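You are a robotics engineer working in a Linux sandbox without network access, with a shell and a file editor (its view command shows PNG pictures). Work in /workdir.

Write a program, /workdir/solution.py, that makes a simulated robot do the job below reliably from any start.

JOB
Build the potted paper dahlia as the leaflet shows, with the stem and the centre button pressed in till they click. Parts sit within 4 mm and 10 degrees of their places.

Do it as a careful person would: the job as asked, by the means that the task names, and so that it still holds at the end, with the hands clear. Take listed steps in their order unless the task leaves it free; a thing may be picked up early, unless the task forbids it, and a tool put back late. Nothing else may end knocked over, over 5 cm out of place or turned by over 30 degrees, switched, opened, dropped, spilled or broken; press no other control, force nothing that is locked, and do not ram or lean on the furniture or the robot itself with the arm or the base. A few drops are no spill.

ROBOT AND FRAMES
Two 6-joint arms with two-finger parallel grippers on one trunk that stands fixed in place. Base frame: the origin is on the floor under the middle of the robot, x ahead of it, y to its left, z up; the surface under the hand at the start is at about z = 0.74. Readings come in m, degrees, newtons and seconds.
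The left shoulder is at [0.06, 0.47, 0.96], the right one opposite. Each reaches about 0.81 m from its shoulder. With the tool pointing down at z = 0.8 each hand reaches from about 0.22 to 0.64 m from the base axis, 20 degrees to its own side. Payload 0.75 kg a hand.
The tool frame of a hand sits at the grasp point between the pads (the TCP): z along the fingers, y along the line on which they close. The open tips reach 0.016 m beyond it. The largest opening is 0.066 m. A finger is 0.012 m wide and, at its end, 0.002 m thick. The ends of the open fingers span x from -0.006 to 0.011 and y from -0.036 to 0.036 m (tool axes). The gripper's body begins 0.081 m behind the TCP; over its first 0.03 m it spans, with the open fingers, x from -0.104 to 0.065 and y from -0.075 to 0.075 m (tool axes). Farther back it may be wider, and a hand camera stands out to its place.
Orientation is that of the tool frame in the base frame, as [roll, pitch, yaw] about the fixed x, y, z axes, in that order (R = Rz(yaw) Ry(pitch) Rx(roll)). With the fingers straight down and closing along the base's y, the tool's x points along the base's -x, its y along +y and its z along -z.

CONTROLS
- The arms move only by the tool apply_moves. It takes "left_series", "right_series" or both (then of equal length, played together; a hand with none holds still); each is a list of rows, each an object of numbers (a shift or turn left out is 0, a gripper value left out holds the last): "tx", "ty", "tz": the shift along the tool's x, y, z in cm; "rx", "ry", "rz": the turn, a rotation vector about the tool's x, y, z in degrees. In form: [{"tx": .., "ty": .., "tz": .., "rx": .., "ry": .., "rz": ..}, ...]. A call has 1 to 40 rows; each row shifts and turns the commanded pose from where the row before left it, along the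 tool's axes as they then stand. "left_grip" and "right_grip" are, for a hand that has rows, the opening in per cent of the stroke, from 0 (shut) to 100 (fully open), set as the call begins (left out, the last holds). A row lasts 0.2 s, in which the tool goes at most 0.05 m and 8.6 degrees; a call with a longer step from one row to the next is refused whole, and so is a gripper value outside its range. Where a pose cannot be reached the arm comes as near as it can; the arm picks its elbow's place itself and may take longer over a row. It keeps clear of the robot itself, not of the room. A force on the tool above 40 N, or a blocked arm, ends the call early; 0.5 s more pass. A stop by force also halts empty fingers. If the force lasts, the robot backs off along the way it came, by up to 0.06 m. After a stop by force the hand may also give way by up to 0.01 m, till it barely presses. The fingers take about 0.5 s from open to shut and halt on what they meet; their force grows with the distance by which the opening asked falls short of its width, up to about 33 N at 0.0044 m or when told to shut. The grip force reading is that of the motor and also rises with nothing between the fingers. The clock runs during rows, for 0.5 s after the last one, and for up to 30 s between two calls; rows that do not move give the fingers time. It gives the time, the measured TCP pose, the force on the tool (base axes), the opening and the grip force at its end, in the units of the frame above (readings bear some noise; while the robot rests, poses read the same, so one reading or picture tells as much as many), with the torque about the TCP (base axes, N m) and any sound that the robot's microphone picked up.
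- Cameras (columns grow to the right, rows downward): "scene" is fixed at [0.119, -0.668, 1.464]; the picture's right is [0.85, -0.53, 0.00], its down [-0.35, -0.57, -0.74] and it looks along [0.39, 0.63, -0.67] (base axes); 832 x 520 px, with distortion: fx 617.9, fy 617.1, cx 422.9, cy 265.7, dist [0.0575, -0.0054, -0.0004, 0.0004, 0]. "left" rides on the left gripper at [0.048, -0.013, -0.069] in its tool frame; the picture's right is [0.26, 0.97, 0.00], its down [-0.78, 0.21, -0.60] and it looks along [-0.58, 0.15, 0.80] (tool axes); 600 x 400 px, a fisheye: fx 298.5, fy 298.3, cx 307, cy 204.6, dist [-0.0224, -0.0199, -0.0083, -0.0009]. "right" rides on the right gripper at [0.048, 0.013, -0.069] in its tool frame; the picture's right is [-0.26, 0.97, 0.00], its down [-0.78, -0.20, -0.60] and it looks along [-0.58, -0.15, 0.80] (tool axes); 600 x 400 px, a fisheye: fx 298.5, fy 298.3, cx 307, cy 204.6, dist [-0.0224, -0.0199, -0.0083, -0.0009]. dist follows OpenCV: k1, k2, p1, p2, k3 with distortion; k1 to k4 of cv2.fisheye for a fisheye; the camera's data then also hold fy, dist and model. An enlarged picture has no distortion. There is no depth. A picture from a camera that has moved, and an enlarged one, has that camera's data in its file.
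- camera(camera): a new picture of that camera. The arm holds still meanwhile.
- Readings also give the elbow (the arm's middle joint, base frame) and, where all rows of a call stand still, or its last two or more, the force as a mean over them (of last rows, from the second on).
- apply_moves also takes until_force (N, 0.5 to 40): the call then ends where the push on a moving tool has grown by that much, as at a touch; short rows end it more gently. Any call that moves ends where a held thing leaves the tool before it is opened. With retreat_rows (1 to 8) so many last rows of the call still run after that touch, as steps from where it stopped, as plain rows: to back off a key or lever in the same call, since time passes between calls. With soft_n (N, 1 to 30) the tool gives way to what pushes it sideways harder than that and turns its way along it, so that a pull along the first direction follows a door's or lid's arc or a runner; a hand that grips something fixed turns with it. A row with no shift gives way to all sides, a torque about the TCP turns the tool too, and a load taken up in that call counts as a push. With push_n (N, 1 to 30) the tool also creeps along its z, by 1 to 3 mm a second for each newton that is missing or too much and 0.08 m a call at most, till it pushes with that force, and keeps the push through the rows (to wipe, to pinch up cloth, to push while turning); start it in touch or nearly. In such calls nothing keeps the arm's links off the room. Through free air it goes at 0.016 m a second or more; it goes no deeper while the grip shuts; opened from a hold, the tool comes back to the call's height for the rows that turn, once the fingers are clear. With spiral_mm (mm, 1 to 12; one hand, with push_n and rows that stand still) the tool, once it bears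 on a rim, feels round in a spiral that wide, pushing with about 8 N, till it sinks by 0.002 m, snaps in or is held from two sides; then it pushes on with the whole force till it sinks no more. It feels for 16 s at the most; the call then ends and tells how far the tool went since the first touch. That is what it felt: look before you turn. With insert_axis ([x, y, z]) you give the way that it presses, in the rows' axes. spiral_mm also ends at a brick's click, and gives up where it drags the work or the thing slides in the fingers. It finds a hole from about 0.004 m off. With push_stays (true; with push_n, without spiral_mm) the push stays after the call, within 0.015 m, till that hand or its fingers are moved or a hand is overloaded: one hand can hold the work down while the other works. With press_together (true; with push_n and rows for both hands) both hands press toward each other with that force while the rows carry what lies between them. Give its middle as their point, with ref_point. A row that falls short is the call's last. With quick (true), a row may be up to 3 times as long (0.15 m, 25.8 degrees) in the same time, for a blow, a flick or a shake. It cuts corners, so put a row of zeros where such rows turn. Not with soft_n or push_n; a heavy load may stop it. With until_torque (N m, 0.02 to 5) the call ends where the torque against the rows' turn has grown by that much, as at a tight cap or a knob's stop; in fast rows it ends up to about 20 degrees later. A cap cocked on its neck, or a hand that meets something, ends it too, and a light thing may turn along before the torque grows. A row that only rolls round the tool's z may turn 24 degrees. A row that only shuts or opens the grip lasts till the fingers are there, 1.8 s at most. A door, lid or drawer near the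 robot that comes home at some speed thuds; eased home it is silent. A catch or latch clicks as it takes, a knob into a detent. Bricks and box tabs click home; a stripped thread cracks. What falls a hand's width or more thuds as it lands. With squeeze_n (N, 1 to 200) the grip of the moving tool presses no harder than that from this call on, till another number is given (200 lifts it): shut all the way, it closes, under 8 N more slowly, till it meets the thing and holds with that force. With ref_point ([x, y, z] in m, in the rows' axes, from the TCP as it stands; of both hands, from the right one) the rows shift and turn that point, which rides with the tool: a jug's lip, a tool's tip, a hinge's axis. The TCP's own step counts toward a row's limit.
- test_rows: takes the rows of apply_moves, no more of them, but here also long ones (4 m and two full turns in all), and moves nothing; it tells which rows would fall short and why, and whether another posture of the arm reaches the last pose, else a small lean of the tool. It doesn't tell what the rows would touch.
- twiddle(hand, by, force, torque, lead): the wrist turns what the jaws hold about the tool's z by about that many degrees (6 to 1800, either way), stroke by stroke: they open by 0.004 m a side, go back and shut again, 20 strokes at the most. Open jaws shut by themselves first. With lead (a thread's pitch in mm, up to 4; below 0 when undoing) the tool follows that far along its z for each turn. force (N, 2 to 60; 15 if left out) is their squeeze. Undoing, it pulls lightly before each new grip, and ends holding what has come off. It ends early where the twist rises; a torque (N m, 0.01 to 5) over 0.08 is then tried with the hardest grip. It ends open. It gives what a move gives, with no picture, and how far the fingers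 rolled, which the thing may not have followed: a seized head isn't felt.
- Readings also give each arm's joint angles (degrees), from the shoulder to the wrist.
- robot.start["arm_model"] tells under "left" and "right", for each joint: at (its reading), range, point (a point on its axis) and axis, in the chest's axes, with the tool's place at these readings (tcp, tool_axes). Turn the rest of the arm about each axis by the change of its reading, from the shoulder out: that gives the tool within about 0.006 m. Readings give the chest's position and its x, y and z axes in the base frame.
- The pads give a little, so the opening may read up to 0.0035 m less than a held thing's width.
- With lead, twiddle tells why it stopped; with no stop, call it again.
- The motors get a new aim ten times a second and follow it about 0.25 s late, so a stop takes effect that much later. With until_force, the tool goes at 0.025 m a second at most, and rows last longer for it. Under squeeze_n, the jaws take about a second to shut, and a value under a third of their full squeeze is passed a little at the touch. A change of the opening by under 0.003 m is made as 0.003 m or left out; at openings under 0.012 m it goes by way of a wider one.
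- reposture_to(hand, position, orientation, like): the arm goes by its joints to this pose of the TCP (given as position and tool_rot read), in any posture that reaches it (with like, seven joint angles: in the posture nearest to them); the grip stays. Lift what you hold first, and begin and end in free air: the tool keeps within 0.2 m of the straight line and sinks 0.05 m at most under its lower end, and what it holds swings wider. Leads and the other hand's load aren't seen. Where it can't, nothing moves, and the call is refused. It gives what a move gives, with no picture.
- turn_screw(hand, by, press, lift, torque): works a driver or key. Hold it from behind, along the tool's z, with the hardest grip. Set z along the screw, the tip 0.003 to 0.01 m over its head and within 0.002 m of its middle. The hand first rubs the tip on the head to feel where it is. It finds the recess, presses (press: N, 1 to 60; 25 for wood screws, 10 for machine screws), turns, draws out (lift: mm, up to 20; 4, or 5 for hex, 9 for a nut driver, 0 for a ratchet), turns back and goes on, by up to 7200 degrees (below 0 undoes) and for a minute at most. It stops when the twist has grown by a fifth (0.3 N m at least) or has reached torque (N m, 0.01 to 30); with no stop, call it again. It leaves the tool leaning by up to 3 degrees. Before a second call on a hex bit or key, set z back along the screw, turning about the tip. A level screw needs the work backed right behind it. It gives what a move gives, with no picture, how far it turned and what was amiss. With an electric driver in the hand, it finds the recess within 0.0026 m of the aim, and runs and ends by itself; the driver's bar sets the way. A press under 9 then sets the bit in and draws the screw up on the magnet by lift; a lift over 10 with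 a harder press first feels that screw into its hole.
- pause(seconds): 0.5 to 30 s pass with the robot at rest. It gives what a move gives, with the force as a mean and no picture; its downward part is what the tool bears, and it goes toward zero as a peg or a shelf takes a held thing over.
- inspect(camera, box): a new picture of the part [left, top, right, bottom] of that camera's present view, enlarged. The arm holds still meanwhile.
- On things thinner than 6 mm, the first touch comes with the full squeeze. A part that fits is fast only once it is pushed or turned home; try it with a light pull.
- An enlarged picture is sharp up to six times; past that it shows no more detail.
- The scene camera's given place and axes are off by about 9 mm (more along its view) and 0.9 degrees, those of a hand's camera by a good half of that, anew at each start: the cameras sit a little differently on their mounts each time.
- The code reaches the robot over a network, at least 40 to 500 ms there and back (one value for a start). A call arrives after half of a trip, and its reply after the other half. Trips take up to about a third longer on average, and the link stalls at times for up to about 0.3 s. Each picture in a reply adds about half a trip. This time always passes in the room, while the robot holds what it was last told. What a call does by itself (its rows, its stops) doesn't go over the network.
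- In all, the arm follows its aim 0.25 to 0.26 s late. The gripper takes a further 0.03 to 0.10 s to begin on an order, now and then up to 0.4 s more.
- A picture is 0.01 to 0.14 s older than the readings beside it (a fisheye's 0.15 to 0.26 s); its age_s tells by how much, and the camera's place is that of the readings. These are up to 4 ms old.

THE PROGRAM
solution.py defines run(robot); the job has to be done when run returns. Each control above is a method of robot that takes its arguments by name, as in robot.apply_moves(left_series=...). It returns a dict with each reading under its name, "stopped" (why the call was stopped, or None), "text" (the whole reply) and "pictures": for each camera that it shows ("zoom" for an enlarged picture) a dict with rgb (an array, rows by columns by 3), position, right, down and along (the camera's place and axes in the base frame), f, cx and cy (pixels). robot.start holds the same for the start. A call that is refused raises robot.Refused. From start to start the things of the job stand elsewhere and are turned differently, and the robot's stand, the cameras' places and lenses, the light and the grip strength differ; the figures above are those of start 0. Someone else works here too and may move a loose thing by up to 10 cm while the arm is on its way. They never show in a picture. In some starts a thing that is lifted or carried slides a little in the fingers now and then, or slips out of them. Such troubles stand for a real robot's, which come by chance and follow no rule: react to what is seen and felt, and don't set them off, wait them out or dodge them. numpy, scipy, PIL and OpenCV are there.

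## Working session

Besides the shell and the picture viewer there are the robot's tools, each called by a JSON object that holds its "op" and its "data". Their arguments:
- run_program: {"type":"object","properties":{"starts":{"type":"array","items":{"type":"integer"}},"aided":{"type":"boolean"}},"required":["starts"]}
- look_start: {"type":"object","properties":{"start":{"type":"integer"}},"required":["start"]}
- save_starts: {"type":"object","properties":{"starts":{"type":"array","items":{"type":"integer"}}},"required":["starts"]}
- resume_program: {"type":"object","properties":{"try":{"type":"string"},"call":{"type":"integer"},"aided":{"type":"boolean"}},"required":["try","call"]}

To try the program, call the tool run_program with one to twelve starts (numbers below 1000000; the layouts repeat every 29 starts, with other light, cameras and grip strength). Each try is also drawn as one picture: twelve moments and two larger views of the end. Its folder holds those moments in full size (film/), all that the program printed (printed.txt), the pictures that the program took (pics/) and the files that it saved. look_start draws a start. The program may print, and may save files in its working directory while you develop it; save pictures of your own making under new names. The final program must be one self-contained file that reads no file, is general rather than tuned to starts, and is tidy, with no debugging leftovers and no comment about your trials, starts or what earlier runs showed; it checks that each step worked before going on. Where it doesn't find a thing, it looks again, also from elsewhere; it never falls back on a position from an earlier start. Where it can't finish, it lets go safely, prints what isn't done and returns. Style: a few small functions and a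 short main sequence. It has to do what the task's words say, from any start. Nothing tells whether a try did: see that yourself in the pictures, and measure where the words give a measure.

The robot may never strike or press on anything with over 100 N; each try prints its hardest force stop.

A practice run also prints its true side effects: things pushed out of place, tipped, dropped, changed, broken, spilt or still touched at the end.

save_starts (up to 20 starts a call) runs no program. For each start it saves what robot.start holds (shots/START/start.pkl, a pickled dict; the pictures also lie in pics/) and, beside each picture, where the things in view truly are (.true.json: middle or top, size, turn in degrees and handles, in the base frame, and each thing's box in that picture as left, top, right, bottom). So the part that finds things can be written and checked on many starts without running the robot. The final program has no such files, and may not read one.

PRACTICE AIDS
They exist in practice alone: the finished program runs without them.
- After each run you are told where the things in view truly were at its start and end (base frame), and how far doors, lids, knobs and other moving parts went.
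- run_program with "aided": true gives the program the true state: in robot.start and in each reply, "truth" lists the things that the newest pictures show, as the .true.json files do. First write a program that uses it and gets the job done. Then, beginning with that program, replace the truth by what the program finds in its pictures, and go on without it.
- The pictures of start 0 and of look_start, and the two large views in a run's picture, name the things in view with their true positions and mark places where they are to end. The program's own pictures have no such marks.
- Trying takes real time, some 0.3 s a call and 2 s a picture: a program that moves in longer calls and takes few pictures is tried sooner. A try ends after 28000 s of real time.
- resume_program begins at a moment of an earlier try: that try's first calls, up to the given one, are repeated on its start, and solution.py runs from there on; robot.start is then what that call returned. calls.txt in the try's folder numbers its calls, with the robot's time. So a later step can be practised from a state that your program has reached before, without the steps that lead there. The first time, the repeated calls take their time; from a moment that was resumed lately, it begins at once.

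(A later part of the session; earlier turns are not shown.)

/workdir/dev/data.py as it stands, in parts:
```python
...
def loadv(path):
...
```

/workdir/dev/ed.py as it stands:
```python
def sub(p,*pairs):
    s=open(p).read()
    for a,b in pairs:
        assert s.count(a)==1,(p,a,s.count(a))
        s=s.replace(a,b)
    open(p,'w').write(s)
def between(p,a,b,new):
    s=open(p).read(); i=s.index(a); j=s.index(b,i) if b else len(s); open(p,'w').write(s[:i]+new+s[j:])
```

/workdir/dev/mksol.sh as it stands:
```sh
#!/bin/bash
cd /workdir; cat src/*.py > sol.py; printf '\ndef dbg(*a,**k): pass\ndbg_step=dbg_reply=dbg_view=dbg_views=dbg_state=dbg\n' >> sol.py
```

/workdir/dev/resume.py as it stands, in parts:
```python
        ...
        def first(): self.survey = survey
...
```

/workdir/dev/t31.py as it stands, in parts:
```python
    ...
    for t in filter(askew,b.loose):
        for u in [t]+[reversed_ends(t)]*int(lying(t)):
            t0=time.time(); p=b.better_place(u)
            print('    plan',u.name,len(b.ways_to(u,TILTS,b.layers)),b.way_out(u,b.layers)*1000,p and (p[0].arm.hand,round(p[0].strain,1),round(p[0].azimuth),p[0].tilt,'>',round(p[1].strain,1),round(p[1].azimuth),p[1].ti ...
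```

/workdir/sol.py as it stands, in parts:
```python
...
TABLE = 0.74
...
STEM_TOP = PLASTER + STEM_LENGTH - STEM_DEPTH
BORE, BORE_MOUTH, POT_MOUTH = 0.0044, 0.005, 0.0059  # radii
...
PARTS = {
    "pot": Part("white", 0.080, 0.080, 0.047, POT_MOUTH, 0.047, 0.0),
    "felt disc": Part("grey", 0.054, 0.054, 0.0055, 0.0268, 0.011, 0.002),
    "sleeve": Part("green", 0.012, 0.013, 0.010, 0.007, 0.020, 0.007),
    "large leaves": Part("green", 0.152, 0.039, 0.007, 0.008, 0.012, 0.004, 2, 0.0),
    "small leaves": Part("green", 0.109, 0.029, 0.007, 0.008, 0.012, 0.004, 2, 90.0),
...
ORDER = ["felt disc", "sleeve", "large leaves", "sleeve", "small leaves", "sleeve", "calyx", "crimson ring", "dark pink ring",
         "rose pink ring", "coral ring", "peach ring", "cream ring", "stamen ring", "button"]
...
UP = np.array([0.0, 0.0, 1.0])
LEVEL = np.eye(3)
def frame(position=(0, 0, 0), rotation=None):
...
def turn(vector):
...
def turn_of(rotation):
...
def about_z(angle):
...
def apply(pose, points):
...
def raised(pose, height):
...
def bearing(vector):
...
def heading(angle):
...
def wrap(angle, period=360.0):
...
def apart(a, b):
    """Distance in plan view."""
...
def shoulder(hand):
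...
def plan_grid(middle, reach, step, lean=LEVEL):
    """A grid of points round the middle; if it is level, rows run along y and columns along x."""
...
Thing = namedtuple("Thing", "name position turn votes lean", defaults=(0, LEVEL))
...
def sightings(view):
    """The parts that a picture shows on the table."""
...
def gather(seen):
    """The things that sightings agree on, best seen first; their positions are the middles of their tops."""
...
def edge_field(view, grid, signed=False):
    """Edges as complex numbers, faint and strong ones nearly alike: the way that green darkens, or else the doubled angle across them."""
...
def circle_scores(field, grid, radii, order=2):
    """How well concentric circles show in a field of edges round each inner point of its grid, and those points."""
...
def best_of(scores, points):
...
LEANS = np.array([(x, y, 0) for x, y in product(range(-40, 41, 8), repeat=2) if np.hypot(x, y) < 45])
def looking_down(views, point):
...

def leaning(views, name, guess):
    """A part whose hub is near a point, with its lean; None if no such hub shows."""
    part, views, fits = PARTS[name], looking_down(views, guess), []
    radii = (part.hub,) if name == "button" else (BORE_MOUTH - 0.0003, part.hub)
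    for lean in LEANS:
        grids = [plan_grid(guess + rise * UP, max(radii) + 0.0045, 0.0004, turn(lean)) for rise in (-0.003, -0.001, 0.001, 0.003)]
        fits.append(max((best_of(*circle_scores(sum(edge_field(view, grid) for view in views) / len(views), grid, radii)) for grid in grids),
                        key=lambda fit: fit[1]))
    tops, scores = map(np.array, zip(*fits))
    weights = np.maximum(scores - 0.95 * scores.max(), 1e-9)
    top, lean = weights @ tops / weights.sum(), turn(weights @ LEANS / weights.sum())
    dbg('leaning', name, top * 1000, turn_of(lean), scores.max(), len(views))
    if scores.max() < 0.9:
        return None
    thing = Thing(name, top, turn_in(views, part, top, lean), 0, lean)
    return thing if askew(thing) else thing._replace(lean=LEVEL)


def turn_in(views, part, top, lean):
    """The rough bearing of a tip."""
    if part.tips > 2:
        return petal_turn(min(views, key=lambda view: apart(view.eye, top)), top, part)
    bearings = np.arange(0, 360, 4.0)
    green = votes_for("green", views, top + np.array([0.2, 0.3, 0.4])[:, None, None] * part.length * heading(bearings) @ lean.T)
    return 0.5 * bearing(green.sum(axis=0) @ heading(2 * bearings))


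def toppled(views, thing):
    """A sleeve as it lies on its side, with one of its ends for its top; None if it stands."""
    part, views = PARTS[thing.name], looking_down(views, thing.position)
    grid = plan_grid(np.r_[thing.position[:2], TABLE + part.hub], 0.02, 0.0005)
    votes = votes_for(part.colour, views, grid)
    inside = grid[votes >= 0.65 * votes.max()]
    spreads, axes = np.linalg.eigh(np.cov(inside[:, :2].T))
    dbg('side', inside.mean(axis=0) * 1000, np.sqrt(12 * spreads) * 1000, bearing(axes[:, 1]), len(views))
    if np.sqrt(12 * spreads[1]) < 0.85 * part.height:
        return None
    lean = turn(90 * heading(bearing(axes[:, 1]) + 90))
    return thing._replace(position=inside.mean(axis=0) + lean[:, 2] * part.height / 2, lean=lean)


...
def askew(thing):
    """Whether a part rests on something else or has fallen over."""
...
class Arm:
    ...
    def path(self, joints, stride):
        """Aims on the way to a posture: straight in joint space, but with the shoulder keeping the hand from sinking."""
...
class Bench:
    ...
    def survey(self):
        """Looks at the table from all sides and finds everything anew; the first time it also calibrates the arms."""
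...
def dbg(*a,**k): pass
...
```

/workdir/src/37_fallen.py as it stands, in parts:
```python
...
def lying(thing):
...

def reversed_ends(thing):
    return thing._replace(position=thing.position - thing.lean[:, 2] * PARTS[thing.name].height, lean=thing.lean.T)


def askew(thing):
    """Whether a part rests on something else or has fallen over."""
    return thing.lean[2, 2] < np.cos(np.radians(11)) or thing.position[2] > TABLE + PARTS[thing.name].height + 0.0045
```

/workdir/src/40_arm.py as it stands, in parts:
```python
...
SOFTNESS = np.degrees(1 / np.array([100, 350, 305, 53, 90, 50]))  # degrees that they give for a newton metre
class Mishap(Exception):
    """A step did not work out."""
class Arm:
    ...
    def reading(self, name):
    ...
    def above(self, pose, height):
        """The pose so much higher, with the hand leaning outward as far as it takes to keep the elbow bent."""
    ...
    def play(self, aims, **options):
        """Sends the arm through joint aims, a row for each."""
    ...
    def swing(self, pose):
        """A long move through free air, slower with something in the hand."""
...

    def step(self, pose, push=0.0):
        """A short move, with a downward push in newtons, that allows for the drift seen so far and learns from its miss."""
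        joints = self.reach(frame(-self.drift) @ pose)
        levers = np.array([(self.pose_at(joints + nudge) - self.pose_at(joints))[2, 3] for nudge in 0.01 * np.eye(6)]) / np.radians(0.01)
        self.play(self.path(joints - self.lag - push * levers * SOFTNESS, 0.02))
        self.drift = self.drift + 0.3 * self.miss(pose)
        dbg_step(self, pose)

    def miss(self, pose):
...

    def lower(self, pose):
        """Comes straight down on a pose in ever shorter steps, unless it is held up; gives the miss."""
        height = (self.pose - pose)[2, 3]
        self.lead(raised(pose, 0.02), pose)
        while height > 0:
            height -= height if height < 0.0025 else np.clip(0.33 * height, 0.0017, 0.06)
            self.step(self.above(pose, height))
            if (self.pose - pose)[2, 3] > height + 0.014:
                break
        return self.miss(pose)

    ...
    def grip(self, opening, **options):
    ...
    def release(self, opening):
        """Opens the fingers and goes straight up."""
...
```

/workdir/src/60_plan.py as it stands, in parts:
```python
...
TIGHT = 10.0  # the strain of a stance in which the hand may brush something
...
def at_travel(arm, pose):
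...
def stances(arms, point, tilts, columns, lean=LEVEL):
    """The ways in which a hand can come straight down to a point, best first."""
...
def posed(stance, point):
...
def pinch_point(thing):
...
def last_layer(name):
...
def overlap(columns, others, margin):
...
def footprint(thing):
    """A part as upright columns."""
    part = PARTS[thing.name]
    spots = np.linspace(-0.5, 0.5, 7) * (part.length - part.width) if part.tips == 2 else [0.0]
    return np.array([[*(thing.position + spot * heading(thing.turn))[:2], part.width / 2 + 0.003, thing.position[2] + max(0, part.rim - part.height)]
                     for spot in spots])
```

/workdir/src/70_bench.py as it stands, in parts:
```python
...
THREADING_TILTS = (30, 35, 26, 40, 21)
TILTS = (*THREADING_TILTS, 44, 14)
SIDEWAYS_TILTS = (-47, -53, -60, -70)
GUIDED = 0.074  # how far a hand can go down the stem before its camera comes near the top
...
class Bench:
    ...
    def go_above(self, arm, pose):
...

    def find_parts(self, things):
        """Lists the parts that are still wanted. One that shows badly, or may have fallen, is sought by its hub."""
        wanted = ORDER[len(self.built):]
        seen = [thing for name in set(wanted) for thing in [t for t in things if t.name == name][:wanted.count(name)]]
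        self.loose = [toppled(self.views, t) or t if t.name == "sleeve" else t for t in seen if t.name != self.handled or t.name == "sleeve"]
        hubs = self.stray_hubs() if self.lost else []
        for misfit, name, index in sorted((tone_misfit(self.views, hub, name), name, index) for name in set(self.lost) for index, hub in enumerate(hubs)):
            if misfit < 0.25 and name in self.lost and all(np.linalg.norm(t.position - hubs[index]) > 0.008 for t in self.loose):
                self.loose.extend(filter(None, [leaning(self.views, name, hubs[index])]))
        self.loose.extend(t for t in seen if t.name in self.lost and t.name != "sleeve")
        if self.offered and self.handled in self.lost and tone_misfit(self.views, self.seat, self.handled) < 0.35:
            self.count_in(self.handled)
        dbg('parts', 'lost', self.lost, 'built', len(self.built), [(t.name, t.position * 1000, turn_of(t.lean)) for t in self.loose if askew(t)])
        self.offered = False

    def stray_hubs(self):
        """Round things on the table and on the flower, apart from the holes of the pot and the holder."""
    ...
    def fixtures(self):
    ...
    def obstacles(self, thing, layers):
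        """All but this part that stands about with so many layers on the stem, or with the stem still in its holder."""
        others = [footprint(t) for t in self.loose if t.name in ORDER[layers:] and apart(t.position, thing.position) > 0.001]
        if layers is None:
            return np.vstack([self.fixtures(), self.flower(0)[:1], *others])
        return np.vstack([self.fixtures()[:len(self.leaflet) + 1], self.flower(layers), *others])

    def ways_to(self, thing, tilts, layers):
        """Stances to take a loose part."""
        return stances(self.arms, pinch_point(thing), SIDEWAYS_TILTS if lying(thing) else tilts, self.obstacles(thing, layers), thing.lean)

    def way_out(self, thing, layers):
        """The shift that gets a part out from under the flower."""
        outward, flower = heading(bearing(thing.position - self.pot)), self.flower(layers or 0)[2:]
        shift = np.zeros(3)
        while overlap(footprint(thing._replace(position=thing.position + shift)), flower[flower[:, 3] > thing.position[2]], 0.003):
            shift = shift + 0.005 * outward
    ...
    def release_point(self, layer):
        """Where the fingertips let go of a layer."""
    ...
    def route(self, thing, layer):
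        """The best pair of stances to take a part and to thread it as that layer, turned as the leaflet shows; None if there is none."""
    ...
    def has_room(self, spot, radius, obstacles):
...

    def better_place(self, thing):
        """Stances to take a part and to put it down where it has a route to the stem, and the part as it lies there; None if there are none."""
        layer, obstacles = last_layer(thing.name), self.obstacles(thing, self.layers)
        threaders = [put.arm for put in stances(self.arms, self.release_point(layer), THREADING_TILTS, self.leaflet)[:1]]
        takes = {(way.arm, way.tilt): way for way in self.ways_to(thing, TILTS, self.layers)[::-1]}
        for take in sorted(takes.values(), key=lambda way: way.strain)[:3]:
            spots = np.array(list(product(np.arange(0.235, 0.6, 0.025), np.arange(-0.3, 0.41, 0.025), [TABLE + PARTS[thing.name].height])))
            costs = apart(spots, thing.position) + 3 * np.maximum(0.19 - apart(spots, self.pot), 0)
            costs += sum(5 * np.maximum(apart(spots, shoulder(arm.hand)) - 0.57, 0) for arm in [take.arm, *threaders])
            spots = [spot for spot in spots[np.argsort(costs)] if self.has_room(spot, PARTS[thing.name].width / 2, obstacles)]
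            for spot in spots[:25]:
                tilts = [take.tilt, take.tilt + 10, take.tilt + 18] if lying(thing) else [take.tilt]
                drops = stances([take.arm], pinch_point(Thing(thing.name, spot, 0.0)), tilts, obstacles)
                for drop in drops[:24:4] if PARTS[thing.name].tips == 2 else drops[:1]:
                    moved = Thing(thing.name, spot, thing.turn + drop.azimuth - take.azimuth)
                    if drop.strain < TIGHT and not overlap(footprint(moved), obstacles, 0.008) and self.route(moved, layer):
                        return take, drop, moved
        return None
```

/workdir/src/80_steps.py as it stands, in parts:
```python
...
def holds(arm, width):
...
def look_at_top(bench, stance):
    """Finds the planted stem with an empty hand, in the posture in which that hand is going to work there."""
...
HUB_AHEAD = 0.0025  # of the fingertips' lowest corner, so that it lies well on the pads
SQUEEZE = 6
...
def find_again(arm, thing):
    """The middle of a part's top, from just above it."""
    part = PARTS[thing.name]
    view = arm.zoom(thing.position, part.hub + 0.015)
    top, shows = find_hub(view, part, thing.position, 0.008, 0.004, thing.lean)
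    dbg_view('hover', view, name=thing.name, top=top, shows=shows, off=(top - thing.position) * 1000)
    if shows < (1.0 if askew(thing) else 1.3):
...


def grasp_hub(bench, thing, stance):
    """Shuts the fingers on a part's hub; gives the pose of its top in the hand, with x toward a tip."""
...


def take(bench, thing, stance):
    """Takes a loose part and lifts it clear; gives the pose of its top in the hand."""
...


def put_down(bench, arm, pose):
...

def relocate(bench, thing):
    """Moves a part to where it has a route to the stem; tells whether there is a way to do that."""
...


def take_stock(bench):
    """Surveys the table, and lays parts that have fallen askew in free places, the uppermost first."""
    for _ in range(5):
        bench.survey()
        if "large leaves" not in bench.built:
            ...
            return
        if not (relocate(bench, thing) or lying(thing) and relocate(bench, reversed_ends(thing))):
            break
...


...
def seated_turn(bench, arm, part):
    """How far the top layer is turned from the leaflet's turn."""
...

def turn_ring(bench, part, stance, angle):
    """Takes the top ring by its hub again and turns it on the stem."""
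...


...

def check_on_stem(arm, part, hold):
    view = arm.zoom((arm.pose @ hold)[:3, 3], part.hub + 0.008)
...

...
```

```bash
cd /workdir && python - <<'EOF'
import sys; sys.path.insert(0,'dev'); from ed import *
p='src/37_fallen.py'
between(p,'def leaning','def turn_in','''def agreed_circles(views, middle, radii, lean):
    grid = plan_grid(middle, max(radii) + 0.005, 0.0004, lean)
    return best_of(*circle_scores(sum(edge_field(view, grid) for view in views) / len(views), grid, radii))


def leaning(views, name, guess):
    """A part whose hub is near a point, with its lean; None if no such hub shows."""
    part, views = PARTS[name], looking_down(views, guess)
    radii = (part.hub,) if name == "button" else (BORE_MOUTH - 0.0003, part.hub)
    fits = [max((agreed_circles(views, guess + rise * UP, radii, turn(lean)) for rise in (-0.003, -0.001, 0.001, 0.003)), key=lambda fit: fit[1])
            for lean in LEANS]
    tops, scores = map(np.array, zip(*fits))
    weights = np.maximum(scores - 0.95 * scores.max(), 1e-9)
    top, lean = weights @ tops / weights.sum(), turn(weights @ LEANS / weights.sum())
    shows = [agreed_circles(views, top, (radius,), lean)[1] for radius in radii]
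    dbg('leaning', name, top * 1000, turn_of(lean), scores.max(), *shows, len(views))
    if min(shows) < 0.6 or scores.max() < 0.9:
        return None
    thing = Thing(name, top, turn_in(views, part, top, lean), 0, lean)
    return thing if askew(thing) else thing._replace(lean=LEVEL)


''')
sub(p,('''    inside = grid[votes >= 0.65 * votes.max()]
''','''    inside = np.argwhere(votes >= 0.65 * votes.max())
    labels = cv2.connectedComponents((votes >= 0.65 * votes.max()).astype(np.uint8))[1]
    inside = grid[labels == labels[tuple(inside[apart(inside, np.array(votes.shape) / 2).argmin()])]]
'''))
EOF
dev/mksol.sh
cat > dev/t37.py <<'EOF'
import sys,time; sys.path.insert(0,'/workdir/dev'); from data import *
import sol; from sol import *
sol.dbg=lambda *a:print('   ',*[('%.2f'%x if isinstance(x,(float,np.floating)) else x) for x in a])
np.set_printoptions(precision=0,suppress=True,linewidth=200)
def views(d,k): return [loadv(x)[0] for x in sorted(glob.glob(f'runs/{d}/v/*survey.pkl'))[18*k:18*k+18]]
if __name__=='__main__':
  if sys.argv[1]=='a':
    vs=views('029_start1',2); T=gather([s for v in vs for s in sightings(v)])
    for t in T:
        if t.name=='calyx': leaning(vs,t.name,t.position)
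    for p in ((380.9,63,746),(360.3,59.8,746),(357.7,39.3,746)): leaning(vs,'calyx',np.array(p)/1000)
    vs=views('029_start9',1); T=gather([s for v in vs for s in sightings(v)])
    for t in T:
        if t.name=='sleeve': toppled(vs,t)
    vs=views('029_start7',0)
    for t in gather([s for v in vs for s in sightings(v)]):
        if t.name in ('calyx','felt disc','small leaves','large leaves','button','stamen ring'): leaning(vs,t.name,t.position)
  else:
    vs=views('029_start3',0)
    for t in gather([s for v in vs for s in sightings(v)]):
        if t.name not in ('pot',) and t.votes>2: leaning(vs,t.name,t.position)
EOF
(python dev/t37.py a > /tmp/a.txt 2>&1 & python dev/t37.py b > /tmp/b.txt 2>&1; wait); cat /tmp/a.txt /tmp/b.txt
```

```text
    leaning calyx [373.  47. 751.] [ 0. -0.  0.] 1.21 1.62 0.82 18
    leaning calyx [380.  63. 744.] [  8. -10.   0.] 0.90 0.89 1.17 17
    leaning calyx [360.  60. 745.] [7. 9. 0.] 0.94 0.94 1.22 18
    leaning calyx [357.  40. 745.] [-6.  7.  0.] 0.94 0.88 1.22 18
    side [ 557. -221.  747.] [11. 13.] 140.22 11
    side [ 561. -247.  747.] [11. 14.] 148.10 10
    leaning felt disc [381.  55. 750.] [ 2. -1.  0.] 1.33 1.03 1.65 18
    leaning small leaves [474. -38. 751.] [-7.  1.  0.] 1.00 1.28 0.76 16
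    leaning stamen ring [482. 193. 750.] [ 2. -3.  0.] 1.37 1.50 1.25 13
    leaning button [288. 226. 755.] [ 3. -4.  0.] 1.14 1.14 12
    leaning calyx [331. 313. 749.] [-1. -2.  0.] 1.06 1.37 0.78 11
    leaning large leaves [636. 360. 751.] [-8.  9.  0.] 0.85 1.12 0.70 7
    leaning sleeve [298.  -7. 759.] [ 2. -5.  0.] 1.63 1.89 1.39 18
    leaning stamen ring [533.  45. 748.] [-0.  0.  0.] 1.53 1.87 1.19 15
    leaning small leaves [ 371. -139.  752.] [ 2. -4.  0.] 1.29 1.54 1.08 13
    leaning dark pink ring [ 495. -120.  749.] [0. 4. 0.] 1.46 1.68 1.26 13
    leaning rose pink ring [239. -88. 751.] [-0. -1.  0.] 1.32 1.58 1.06 15
    leaning sleeve [340. 168. 757.] [-2. -1.  0.] 1.53 1.67 1.42 13
    leaning sleeve [429. 296. 757.] [-6.  6.  0.] 1.43 1.60 1.25 10
    leaning calyx [240. 227. 751.] [-1. -5.  0.] 1.08 1.40 0.76 12
    leaning cream ring [308.  99. 749.] [0. 1. 0.] 1.58 1.84 1.32 15
    leaning felt disc [224. 123. 750.] [1. 0. 0.] 1.29 1.32 1.32 14
    leaning button [369. 298. 755.] [-3.  1.  0.] 1.36 1.37 10
    leaning large leaves [541. 317. 749.] [-5.  6.  0.] 0.97 1.16 0.79 9
    leaning peach ring [423. 173. 747.] [2. 1. 0.] 1.41 1.64 1.19 13
    leaning coral ring [424. 390. 747.] [-2.  1.  0.] 1.22 1.44 1.01 8
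    leaning crimson ring [264. 389. 747.] [-3. -1.  0.] 1.09 1.23 0.95 8
```

```bash
cd /workdir && python - <<'EOF'
import sys; sys.path.insert(0,'dev'); from ed import *
p='src/37_fallen.py'
sub(p,("    if min(shows) < 0.6 or scores.max() < 0.9:","    if shows[0] < 1.0 or shows[-1] < 0.6:"),("np.radians(11)","np.radians(13)"),
('''    inside = np.argwhere(votes >= 0.65 * votes.max())
    labels = cv2.connectedComponents((votes >= 0.65 * votes.max()).astype(np.uint8))[1]
    inside = grid[labels == labels[tuple(inside[apart(inside, np.array(votes.shape) / 2).argmin()])]]
''','''    blobs = cv2.connectedComponents((votes >= 0.65 * votes.max()).astype(np.uint8))[1]
    inside = grid[blobs == blobs[blobs > 0][apart(grid[blobs > 0], thing.position).argmin()]]
'''))
p='src/70_bench.py'
between(p,'    def find_parts','        hubs = self.stray_hubs()','''    def find_parts(self, things):
        """Lists the parts that are still wanted. One that shows badly, or may have fallen, is sought by its hub."""
        wanted, self.loose = ORDER[len(self.built):], []
        seen = [thing for name in set(wanted) for thing in [t for t in things if t.name == name][:wanted.count(name)]]
        for thing in seen:
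            if thing.name == "sleeve":
                thing = toppled(self.views, thing) or thing
            elif thing.name == self.handled:
                thing = leaning(self.views, thing.name, thing.position)
            if thing and all(apart(middle_of(thing), middle_of(other)) > 0.008 for other in self.loose):
                self.loose.append(thing)
''')
sub(p,('''        return stances(self.arms, pinch_point(thing), SIDEWAYS_TILTS if lying(thing) else tilts, self.obstacles(thing, layers), thing.lean)
''','''        return stances(self.arms, pinch_point(thing), SIDEWAYS_TILTS if lying(thing) else tilts, self.obstacles(thing, layers), thing.lean)

    def ways_to_shift(self, thing):
        """Stances to take a lying part by its flanks or by its ends, without standing it up."""
        ways = stances(self.arms, pinch_point(thing), (*TILTS, 1), self.obstacles(thing, self.layers))
        return [way for way in ways if abs(wrap(way.azimuth - bearing(thing.lean[:, 2]), 90)) < 12]
'''))
between(p,'    def better_place',None,'''    def free_spots(self, thing, arm):
        """Places on the table for a part's top, best first: near to where it is and to the arms, and not too near to the pot."""
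        part, obstacles = PARTS[thing.name], self.obstacles(thing, self.layers)
        threaders = [put.arm for put in stances(self.arms, self.release_point(last_layer(thing.name)), THREADING_TILTS, self.leaflet)[:1]]
        spots = np.array(list(product(np.arange(0.235, 0.6, 0.025), np.arange(-0.3, 0.41, 0.025), [TABLE + part.height])))
        costs = apart(spots, thing.position) + 3 * np.maximum(0.19 - apart(spots, self.pot), 0)
        costs += sum(5 * np.maximum(apart(spots, shoulder(each.hand)) - 0.57, 0) for each in [arm, *threaders])
        return [spot for spot in spots[np.argsort(costs)] if self.has_room(spot, max(part.width / 2, 0.016), obstacles)]

    def better_place(self, thing, ways):
        """One of these stances to take a part, one to put it down where it is handier, and the part as it lies there; None if there are none."""
        obstacles, takes = self.obstacles(thing, self.layers), {(way.arm, way.tilt): way for way in ways[::-1]}
        for take in sorted(takes.values(), key=lambda way: way.strain)[:3]:
            shifted = lying(thing) and take.tilt > 0
            for spot in self.free_spots(thing, take.arm)[:25]:
                tilts = take.tilt + np.array([0] if take.tilt > 0 else [0, 10, 18])
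                drops = stances([take.arm], pinch_point(Thing(thing.name, spot, 0.0)), tilts, obstacles)
                for drop in drops[:24:4] if shifted or PARTS[thing.name].tips == 2 else drops[:1]:
                    swung = drop.azimuth - take.azimuth
                    moved = Thing(thing.name, spot, thing.turn + swung, 0, about_z(swung) @ thing.lean @ about_z(-swung) if shifted else LEVEL)
                    if drop.strain < TIGHT and not overlap(footprint(moved), obstacles, 0.008) and self.handy(moved):
                        return take, drop, moved
        return None

    def handy(self, thing):
        """Whether a part has a route to the stem, or if it lies on its side, whether it can be stood up."""
        if lying(thing):
            return any(way.strain < 0.5 * TIGHT for end in both_ends(thing) for way in self.ways_to(end, TILTS, self.layers))
        return self.route(thing, last_layer(thing.name)) is not None
''')
sub(p,('apart(t.position, thing.position) > 0.001]','apart(middle_of(t), middle_of(thing)) > 0.001]'))
between('src/37_fallen.py','def reversed_ends','def askew','''def middle_of(thing):
    return thing.position - thing.lean[:, 2] * PARTS[thing.name].height / 2


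def both_ends(thing):
    """A lying sleeve with either end for its top."""
    return [thing, thing._replace(position=2 * middle_of(thing) - thing.position, lean=thing.lean.T)]


''')
sub('src/60_plan.py',('''    part = PARTS[thing.name]
    return thing.position - (0.4 * part.height if lying(thing) else part.height - part.pinch) * thing.lean[:, 2]
''','''    if lying(thing):
        return np.r_[(middle_of(thing) + 0.002 * thing.lean[:, 2])[:2], TABLE + 0.004]
    return thing.position - (PARTS[thing.name].height - PARTS[thing.name].pinch) * thing.lean[:, 2]
'''),("[[*(thing.position + spot * heading(thing.turn))[:2]","[[*(middle_of(thing) + spot * heading(thing.turn))[:2]"))
p='src/80_steps.py'
between(p,'def grasp_hub','def take(bench','''def opening_for(part):
    return 2.2 * part.hub + 0.006


def grasp_hub(bench, thing, stance):
    """Shuts the fingers on a part's hub; gives the pose of its top in the hand, with x toward a tip."""
    arm, part, bench.handled = stance.arm, PARTS[thing.name], thing.name
    grasp = posed(stance, pinch_point(thing))
    bench.go_above(arm, grasp)
    arm.grip(opening_for(part) + 0.011 * apart(thing.lean[:, 2], (0, 0)))
    arm.lower(raised(grasp, 0.026), shake=True)
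    if not lying(thing):
        thing = thing._replace(position=find_again(arm, thing))
        grasp = posed(stance, pinch_point(thing) - HUB_AHEAD * thing.lean @ heading(stance.azimuth))
    arm.lower(grasp, shake=True)
    arm.grip(0.0, squeeze_n=SQUEEZE)
    dbg('gripped', arm.reading('finger_gap'), (arm.pose - grasp)[:3, 3] * 1000)
    if not (holds(arm, 2 * part.hub) or lying(thing) and holds(arm, part.height)):
        raise Mishap(f"the fingers missed the {thing.name}")
    arm.origin = grasp
    return np.linalg.inv(arm.pose) @ frame(thing.position, thing.lean @ about_z(thing.turn))


''')
between(p,'def relocate','def take_stock','''def relocate(bench, thing, ways=None):
    """Moves a part to where it is handier; tells whether there is a way to do that."""
    part, plan = PARTS[thing.name], bench.better_place(thing, bench.ways_to(thing, TILTS, bench.layers) if ways is None else ways)
    if plan:
        taking, dropping, moved = plan
        dbg('=== relocate', thing.name, taking.arm.hand, *taking[2:4], taking.strain, moved.position, *dropping[2:4])
        hold = take(bench, thing, taking)
        pose = posed(dropping, pinch_point(moved))
        top, foot = apply(pose @ hold, [(0, 0, 0), -part.height * UP])
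        pose = raised(pose, TABLE + part.hub * apart(top, foot) / part.height - min(top[2], foot[2]))
        put_down(bench, taking.arm, pose)
        moved = moved._replace(position=(pose @ hold)[:3, 3], turn=bearing((pose @ hold)[:3, 0]))
        bench.loose, bench.handled = [moved if t is thing else t for t in bench.loose], None
    return plan is not None


def lay_straight(bench, thing):
    """A sleeve that can't be stood up where it lies is shifted first."""
    if lying(thing):
        return any(relocate(bench, end) for end in both_ends(thing)) or relocate(bench, thing, bench.ways_to_shift(thing))
    return relocate(bench, thing)


''')
sub(p,("        if not (relocate(bench, thing) or lying(thing) and relocate(bench, reversed_ends(thing))):","        if not lay_straight(bench, thing):"),("for _ in range(5):\n        bench.survey()","for _ in range(6):\n        bench.survey()"))
between(p,'def turn_ring','def check_on_stem','''def turn_layer(bench, arm, part, angle):
    """Takes the top layer by its hub again and turns it on the stem; from the side if it lies too far below the stem's top."""
    point = np.r_[bench.top[:2], bench.stack - part.height + part.pinch + 0.002]
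    deep = point[2] < STEM_TOP - GUIDED - 0.005
    ways = stances([arm], point, (55, 62) if deep else THREADING_TILTS, np.vstack([bench.fixtures(), *map(footprint, bench.loose)]))
    if ways:
        start, end = (posed(ways[0]._replace(azimuth=ways[0].azimuth + share * angle), point) for share in (-0.5, 0.5))
        arm.swing(at_travel(arm, start))
        arm.grip(opening_for(part) + 0.006 * deep)
        arm.lower(start, shake=True)
        arm.grip(0.0, squeeze_n=SQUEEZE)
        for pose in (start, end, end):
            arm.step(raised(pose, 0.001))
        dbg('turned', ways[0][2:4], arm.reading('finger_gap'), arm.miss(end) * 1000)
        arm.release(2 * part.hub + 0.01)


def check_turn(bench, stance):
    """The large leaves set the flower's turn as they have come to lie; any other layer that is off is turned right."""
    part = PARTS[bench.built[-1] if bench.built else "pot"]
    for _ in range(4 if part.tips else 0):
        off = seated_turn(bench, stance.arm, part)
        if part is PARTS["large leaves"]:
            bench.turn += off
        if part is PARTS["large leaves"] or abs(off) < 5:
            break
        turn_layer(bench, stance.arm, part, -off)
        look_at_top(bench, stance)


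''')
sub('src/40_arm.py',('''    def step(self, pose, push=0.0):
        """A short move, with a downward push in newtons, that allows for the drift seen so far and learns from its miss."""
''','''    def step(self, pose, push=0.0, shake=False):
        """A short move, with a downward push in newtons, that allows for the drift seen so far and learns from its miss.
        A shake of the wrist at its end brings the arm closer to its aim."""
'''),('''        self.play(self.path(joints - self.lag - push * levers * SOFTNESS, 0.02))
''','''        aims = self.path(joints - self.lag - push * levers * SOFTNESS, 0.02)
        self.play([*aims[:-1], *(aims[-1] + (0, 0, 0, 0, 0, roll) for roll in ((1.3, -1.3, 0) if shake else (0,)))])
'''),("def lower(self, pose):","def lower(self, pose, shake=False):"),("            self.step(self.above(pose, height))\n            if","            self.step(self.above(pose, height), shake=shake and height < 0.05)\n            if"))
sub('dev/t31.py',('''        for u in [t]+[reversed_ends(t)]*int(lying(t)):
            t0=time.time(); p=b.better_place(u)
''','''        for u,w in [(u,b.ways_to(u,TILTS,b.layers)) for u in (both_ends(t) if lying(t) else [t])]+([(t,b.ways_to_shift(t))] if lying(t) else []):
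            t0=time.time(); p=b.better_place(u,w)
'''),("len(b.ways_to(u,TILTS,b.layers))","len(w)"))
EOF
dev/mksol.sh; (python dev/t31.py 029_start7:-1:3:sleeve 029_start1:2:6:calyx > /tmp/a.txt 2>&1 &  python dev/t31.py 028_start3:-1:-1:sleeve  > /tmp/b.txt 2>&1; wait); cat /tmp/a.txt /tmp/b.txt
```

```text
029_start7:-1:3:sleeve
    parts lost [] built 3 [('sleeve', array([478., 156., 747.]), array([ 34., -83.,   0.]))]
    pot [401. 155. 787.] 8s
    plan sleeve 0 [0. 0. 0.] None 0s
    plan sleeve 0 [0. 0. 0.] None 0s
    plan sleeve 10 [0. 0. 0.] ('left', np.float64(12.6), -56, 1, '>', np.float64(2.0), -4, np.int64(1), array([560., 250., 760.])) 0s
029_start1:2:6:calyx
    leaning calyx [373.  47. 751.] [ 0. -0.  0.] 1.21 1.62 0.82 18
    parts lost [] built 6 []
    pot [463.  25. 787.] 13s
028_start3:-1:-1:sleeve
    parts lost [] built 0 [('sleeve', array([353., 244., 747.]), array([-85., -28.,   0.]))]
    pot [435.  70. 787.] 8s
    plan sleeve 13 [0. 0. 0.] ('left', np.float64(2.6), -70, -53, '>', np.float64(1.1), -83, np.int64(-35), array([360., 250., 760.])) 1s
    plan sleeve 0 [0. 0. 0.] None 0s
    plan sleeve 108 [0. 0. 0.] ('left', np.float64(0.6), 24, 30, '>', np.float64(0.4), 23, np.int64(30), array([360., 250., 760.])) 0s
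```

```bash
cd /workdir && python - <<'EOF'
import sys; sys.path.insert(0,'dev'); from ed import *
sub('src/70_bench.py',('''        """Stances to take a lying part by its flanks or by its ends, without standing it up."""
''','''        """Stances to take a lying sleeve without standing it up, best by its flanks or by its ends."""
'''),('''        return [way for way in ways if abs(wrap(way.azimuth - bearing(thing.lean[:, 2]), 90)) < 12]
''','''        ways = [way._replace(strain=way.strain + abs(wrap(way.azimuth - bearing(thing.lean[:, 2]), 90)) / 12) for way in ways]
        return sorted(ways, key=lambda way: way.strain)
'''))
EOF
dev/mksol.sh; python dev/t31.py 029_start7:-1:3:sleeve | tail -1; dev/build.sh dev/dbg.py dev/e22.py
cat > dev/end.py <<'EOF'
# final turns from the last truth dumps: usage dev/end.py "large small calyx crimson dark rose coral peach cream"
import sys
v=[float(x) if x!='-' else None for x in sys.argv[1].split()]
print([None if x is None else round((x-v[0]-t+p/2)%p-p/2) for x,t,p in zip(v[1:],(90,0,0,15,0,18,0,22.5),(180,36,30,30,36,36,45,45))])
EOF
```

```text
    plan sleeve 54 [0. 0. 0.] ('left', np.float64(4.3), -128, 30, '>', np.float64(0.2), -65, np.int64(30), array([560., 250., 760.])) 0s
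```

{"op": "run_program", "data": {"starts": [1,7,11,13,15], "aided": true}}

```text
start 1: the program ran to its end; ended at 2186 s after 1734 calls; force stops 0; side effects: none; picture: runs/032_start1/film.png
truly, at the start (base frame, m): weighted clay pot middle [0.457, 0.021, 0.765], turned -91.0 degrees; felt soil disc middle [0.342, 0.018, 0.745], turned 107.0 degrees; stem sleeve middle [0.339, -0.105, 0.75], turned -48.0 degrees; large leaf pair middle [0.582, 0.194, 0.746], turned 86.0 degrees; stem sleeve middle [0.497, 0.161, 0.75], turned -167.0 degrees; small leaf pair middle [0.466, -0.249, 0.746], turned -102.0 degrees; stem sleeve middle [0.267, -0.013, 0.75], turned -40.0 degrees; star calyx middle [0.258, 0.078, 0.746], turned 108.0 degrees; crimson petal ring middle [0.353, 0.26, 0.745], turned -83.0 degrees; dark pink petal ring middle [0.621, -0.246, 0.746], turned 10.0 degrees; rose pink petal ring middle [0.294, -0.222, 0.748], turned -95.0 degrees; coral petal ring middle [0.486, 0.266, 0.749], turned -2.0 degrees; peach petal ring middle [0.494, -0.127, 0.749], turned -163.0 degrees; cream petal ring middle [0.443, 0.144, 0.749], turned 81.0 degrees; stamen ring middle [0.269, -0.058, 0.745], turned -131.0 degrees; flower stem middle [0.567, 0.004, 0.858], turned -11.0 degrees
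truly, at the end (base frame, m): weighted clay pot middle [0.458, 0.022, 0.765], turned -94.0 degrees; felt soil disc middle [0.459, 0.023, 0.795], turned 120.0 degrees; stem sleeve middle [0.459, 0.023, 0.811], turned -48.0 degrees; large leaf pair middle [0.459, 0.023, 0.827], turned 56.0 degrees; stem sleeve middle [0.459, 0.023, 0.874], turned -164.0 degrees; small leaf pair middle [0.459, 0.023, 0.859], turned -35.0 degrees; stem sleeve middle [0.459, 0.023, 0.843], turned -1.0 degrees; crimson petal ring middle [0.459, 0.022, 0.901], turned 31.0 degrees; dark pink petal ring middle [0.567, -0.103, 0.746], turned 37.0 degrees; rose pink petal ring middle [0.294, -0.222, 0.748], turned -95.0 degrees; coral petal ring middle [0.486, 0.266, 0.749], turned -2.0 degrees; peach petal ring middle [0.252, 0.025, 0.749], turned -80.0 degrees; cream petal ring middle [0.439, 0.133, 0.749], turned 68.0 degrees; stamen ring middle [0.269, -0.058, 0.745], turned -131.0 degrees; flower stem middle [0.458, 0.022, 0.866], turned -20.0 degrees; centre button middle [0.524, 0.127, 0.749], turned -91.0 degrees
Starting over, because of an injected drop.
Starting over, because of an injected drop.
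Starting over, because of an injected drop.
Starting over, because of an injected drop.
Starting over, because it found no way there; nothing moved.
Starting over, because it found no way there; nothing moved.
Starting over, because it found no way there; nothing moved.
Starting over, because it found no way there; nothing moved.
Starting over, because it found no way there; nothing moved.
Starting over, because it found no way there; nothing moved.
Starting over, because it found no way there; nothing moved.
Not done: dark pink ring, rose pink ring, coral ring, peach ring, cream ring, stamen ring, button.

start 7: the program ran to its end; ended at 2383 s after 1395 calls; force stops 0; side effects: none; picture: runs/032_start7/film.png
truly, at the start (base frame, m): weighted clay pot middle [0.393, 0.154, 0.765], turned 0.0 degrees; felt soil disc middle [0.372, 0.054, 0.745], turned 22.0 degrees; stem sleeve middle [0.322, 0.123, 0.75], turned -172.0 degrees; large leaf pair middle [0.627, 0.358, 0.746], turned 97.0 degrees; stem sleeve middle [0.506, 0.246, 0.75], turned 100.0 degrees; small leaf pair middle [0.463, -0.04, 0.746], turned -89.0 degrees; stem sleeve middle [0.287, -0.146, 0.75], turned 12.0 degrees; star calyx middle [0.321, 0.31, 0.746], turned -112.0 degrees; crimson petal ring middle [0.344, 0.443, 0.745], turned -88.0 degrees; dark pink petal ring middle [0.578, -0.101, 0.746], turned 36.0 degrees; rose pink petal ring middle [0.366, -0.049, 0.748], turned -95.0 degrees; coral petal ring middle [0.476, 0.41, 0.749], turned -21.0 degrees; peach petal ring middle [0.63, 0.119, 0.749], turned 175.0 degrees; cream petal ring middle [0.409, 0.267, 0.749], turned -162.0 degrees; stamen ring middle [0.473, 0.191, 0.745], turned 135.0 degrees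; flower stem middle [0.63, 0.22, 0.858], turned -12.0 degrees
truly, at the end (base frame, m): weighted clay pot middle [0.393, 0.153, 0.765], turned 0.0 degrees; felt soil disc middle [0.393, 0.153, 0.795], turned 10.0 degrees; stem sleeve middle [0.393, 0.153, 0.843], turned -67.0 degrees; large leaf pair middle [0.393, 0.153, 0.827], turned 61.0 degrees; small leaf pair middle [0.393, 0.153, 0.859], turned -19.0 degrees; star calyx middle [0.321, 0.31, 0.746], turned -112.0 degrees; crimson petal ring middle [0.344, 0.443, 0.745], turned -88.0 degrees; dark pink petal ring middle [0.578, -0.101, 0.746], turned 36.0 degrees; rose pink petal ring middle [0.366, -0.049, 0.748], turned -95.0 degrees; coral petal ring middle [0.476, 0.41, 0.749], turned -21.0 degrees; peach petal ring middle [0.63, 0.119, 0.749], turned 175.0 degrees; cream petal ring middle [0.409, 0.267, 0.749], turned -162.0 degrees; stamen ring middle [0.473, 0.191, 0.745], turned 135.0 degrees; flower stem middle [0.393, 0.153, 0.866], turned -33.0 degrees; centre button middle [0.278, 0.225, 0.749], turned 0.0 degrees
Starting over, because the stem does not show in the bore.
Starting over, because of an injected drop.
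Starting over, because of an injected drop.
Starting over, because there is no way to the sleeve.
Starting over, because there is no way to the sleeve.
Starting over, because there is no way to the sleeve.
Starting over, because there is no way to the sleeve.
Starting over, because there is no way to the sleeve.
Starting over, because there is no way to the sleeve.
Not done: sleeve, calyx, crimson ring, dark pink ring, rose pink ring, coral ring, peach ring, cream ring, stamen ring, button.

start 11: the program ran to its end; ended at 1013 s after 750 calls; force stops 0; side effects: none; picture: runs/032_start11/film.png
truly, at the start (base frame, m): weighted clay pot middle [0.454, 0.099, 0.765], turned -14.0 degrees; felt soil disc middle [0.295, -0.104, 0.745], turned -1.0 degrees; stem sleeve middle [0.353, -0.034, 0.75], turned 21.0 degrees; large leaf pair middle [0.599, 0.289, 0.746], turned 1.0 degrees; stem sleeve middle [0.432, -0.009, 0.75], turned 162.0 degrees; small leaf pair middle [0.398, -0.157, 0.746], turned -92.0 degrees; stem sleeve middle [0.332, 0.051, 0.75], turned 152.0 degrees; star calyx middle [0.27, 0.11, 0.746], turned -165.0 degrees; crimson petal ring middle [0.307, 0.269, 0.745], turned -94.0 degrees; dark pink petal ring middle [0.526, -0.204, 0.746], turned 99.0 degrees; rose pink petal ring middle [0.277, -0.273, 0.748], turned 108.0 degrees; coral petal ring middle [0.455, 0.292, 0.749], turned 98.0 degrees; peach petal ring middle [0.543, -0.008, 0.749], turned 86.0 degrees; cream petal ring middle [0.599, 0.193, 0.749], turned 16.0 degrees; stamen ring middle [0.245, -0.005, 0.745], turned -36.0 degrees; flower stem middle [0.56, 0.11, 0.858], turned 17.0 degrees
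truly, at the end (base frame, m): weighted clay pot middle [0.454, 0.099, 0.765], turned -14.0 degrees; felt soil disc middle [0.454, 0.098, 0.795], turned 24.0 degrees; stem sleeve middle [0.454, 0.098, 0.811], turned 37.0 degrees; large leaf pair middle [0.454, 0.098, 0.827], turned 27.0 degrees; stem sleeve middle [0.317, -0.022, 0.746], turned 108.0 degrees; small leaf pair middle [0.454, 0.099, 0.859], turned -65.0 degrees; stem sleeve middle [0.454, 0.098, 0.843], turned 100.0 degrees; star calyx middle [0.27, 0.11, 0.746], turned -165.0 degrees; crimson petal ring middle [0.307, 0.269, 0.745], turned -94.0 degrees; dark pink petal ring middle [0.526, -0.204, 0.746], turned 99.0 degrees; rose pink petal ring middle [0.277, -0.273, 0.748], turned 108.0 degrees; coral petal ring middle [0.455, 0.292, 0.749], turned 98.0 degrees; peach petal ring middle [0.547, -0.012, 0.749], turned 95.0 degrees; cream petal ring middle [0.599, 0.193, 0.749], turned 16.0 degrees; stamen ring middle [0.245, -0.005, 0.745], turned -36.0 degrees; flower stem middle [0.454, 0.099, 0.866], turned 4.0 degrees
Starting over, because of an injected drop.
Starting over, because it found no way there; nothing moved.
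Starting over, because it found no way there; nothing moved.
Starting over, because it found no way there; nothing moved.
Starting over, because it found no way there; nothing moved.
Starting over, because it found no way there; nothing moved.
Starting over, because it found no way there; nothing moved.
Starting over, because it found no way there; nothing moved.
Starting over, because it found no way there; nothing moved.
Starting over, because it found no way there; nothing moved.
Starting over, because it found no way there; nothing moved.
Not done: sleeve, calyx, crimson ring, dark pink ring, rose pink ring, coral ring, peach ring, cream ring, stamen ring, button.

start 13: the program ran to its end; ended at 4017 s after 2800 calls; force stops 0; side effects: none; picture: runs/032_start13/film.png
truly, at the start (base frame, m): weighted clay pot middle [0.477, 0.074, 0.765], turned -104.0 degrees; felt soil disc middle [0.302, 0.202, 0.745], turned 168.0 degrees; stem sleeve middle [0.3, -0.111, 0.75], turned 167.0 degrees; large leaf pair middle [0.603, 0.363, 0.746], turned 37.0 degrees; stem sleeve middle [0.568, 0.038, 0.75], turned 39.0 degrees; small leaf pair middle [0.404, -0.202, 0.746], turned -89.0 degrees; stem sleeve middle [0.383, 0.02, 0.75], turned 83.0 degrees; star calyx middle [0.575, 0.234, 0.746], turned -119.0 degrees; crimson petal ring middle [0.287, 0.322, 0.745], turned -89.0 degrees; dark pink petal ring middle [0.575, -0.189, 0.746], turned -14.0 degrees; rose pink petal ring middle [0.311, -0.197, 0.748], turned 103.0 degrees; coral petal ring middle [0.442, 0.317, 0.749], turned -89.0 degrees; peach petal ring middle [0.515, -0.052, 0.749], turned -32.0 degrees; cream petal ring middle [0.452, 0.203, 0.749], turned -143.0 degrees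; stamen ring middle [0.605, -0.004, 0.745], turned 126.0 degrees; flower stem middle [0.609, 0.127, 0.858], turned 3.0 degrees
truly, at the end (base frame, m): weighted clay pot middle [0.478, 0.069, 0.765], turned -119.0 degrees; felt soil disc middle [0.478, 0.07, 0.795], turned -166.0 degrees; stem sleeve middle [0.478, 0.07, 0.811], turned -144.0 degrees; large leaf pair middle [0.478, 0.07, 0.827], turned -34.0 degrees; stem sleeve middle [0.478, 0.07, 0.843], turned 67.0 degrees; small leaf pair middle [0.478, 0.069, 0.858], turned -127.0 degrees; crimson petal ring middle [0.478, 0.069, 0.901], turned -76.0 degrees; dark pink petal ring middle [0.478, 0.069, 0.912], turned -76.0 degrees; rose pink petal ring middle [0.478, 0.069, 0.924], turned 80.0 degrees; coral petal ring middle [0.478, 0.069, 0.935], turned -145.0 degrees; peach petal ring middle [0.478, 0.069, 0.945], turned -71.0 degrees; cream petal ring middle [0.478, 0.069, 0.955], turned -127.0 degrees; stamen ring middle [0.561, -0.024, 0.751], turned 52.0 degrees; flower stem middle [0.478, 0.069, 0.866], turned -8.0 degrees; centre button middle [0.336, 0.071, 0.749], turned 35.0 degrees
Starting over, because of an injected drop.
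Starting over, because of an injected drop.
Starting over, because of an injected drop.
Starting over, because the stem does not show in the bore.
Starting over, because of an injected drop.
Starting over, because the stamen ring is not in its place.
Starting over, because the stamen ring is not in its place.
Starting over, because the stamen ring is not in its place.
Starting over, because the stamen ring is not in its place.
Not done: stamen ring, button.

start 15: the program ran to its end; ended at 3298 s after 2638 calls; force stops 0; side effects: none; picture: runs/032_start15/film.png
truly, at the start (base frame, m): weighted clay pot middle [0.492, 0.077, 0.765], turned -95.0 degrees; felt soil disc middle [0.448, -0.037, 0.745], turned -113.0 degrees; stem sleeve middle [0.556, 0.167, 0.75], turned -51.0 degrees; large leaf pair middle [0.633, 0.287, 0.746], turned -80.0 degrees; stem sleeve middle [0.394, 0.194, 0.75], turned -97.0 degrees; small leaf pair middle [0.464, -0.156, 0.746], turned -67.0 degrees; stem sleeve middle [0.4, 0.101, 0.75], turned 16.0 degrees; star calyx middle [0.311, 0.188, 0.746], turned -109.0 degrees; crimson petal ring middle [0.339, 0.336, 0.745], turned -90.0 degrees; dark pink petal ring middle [0.624, -0.168, 0.746], turned 28.0 degrees; rose pink petal ring middle [0.342, -0.212, 0.748], turned -5.0 degrees; coral petal ring middle [0.485, 0.308, 0.749], turned -116.0 degrees; peach petal ring middle [0.33, 0.019, 0.749], turned 90.0 degrees; cream petal ring middle [0.491, 0.174, 0.749], turned -157.0 degrees; stamen ring middle [0.535, -0.044, 0.745], turned 50.0 degrees; flower stem middle [0.64, 0.064, 0.858], turned 11.0 degrees
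truly, at the end (base frame, m): weighted clay pot middle [0.494, 0.075, 0.765], turned -94.0 degrees; felt soil disc middle [0.494, 0.075, 0.795], turned -91.0 degrees; stem sleeve middle [0.494, 0.075, 0.811], turned 1.0 degrees; large leaf pair middle [0.494, 0.075, 0.827], turned -106.0 degrees; stem sleeve middle [0.494, 0.075, 0.843], turned -116.0 degrees; small leaf pair middle [0.494, 0.075, 0.858], turned 6.0 degrees; stem sleeve middle [0.494, 0.075, 0.874], turned 34.0 degrees; star calyx middle [0.492, 0.074, 0.89], turned -146.0 degrees; crimson petal ring middle [0.494, 0.075, 0.901], turned -169.0 degrees; dark pink petal ring middle [0.494, 0.075, 0.912], turned 114.0 degrees; rose pink petal ring middle [0.494, 0.075, 0.924], turned 37.0 degrees; coral petal ring middle [0.494, 0.075, 0.935], turned -164.0 degrees; peach petal ring middle [0.494, 0.075, 0.945], turned 119.0 degrees; cream petal ring middle [0.494, 0.075, 0.955], turned -178.0 degrees; stamen ring middle [0.494, 0.075, 0.961], turned 87.0 degrees; flower stem middle [0.494, 0.075, 0.866], turned 3.0 degrees
Starting over, because of an injected drop.
Starting over, because of an injected drop.
Starting over, because the left arm was stopped.
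Starting over, because the fingers missed the calyx.
Starting over, because of an injected drop.
Starting over, because of an injected drop.
The dahlia is built.
```

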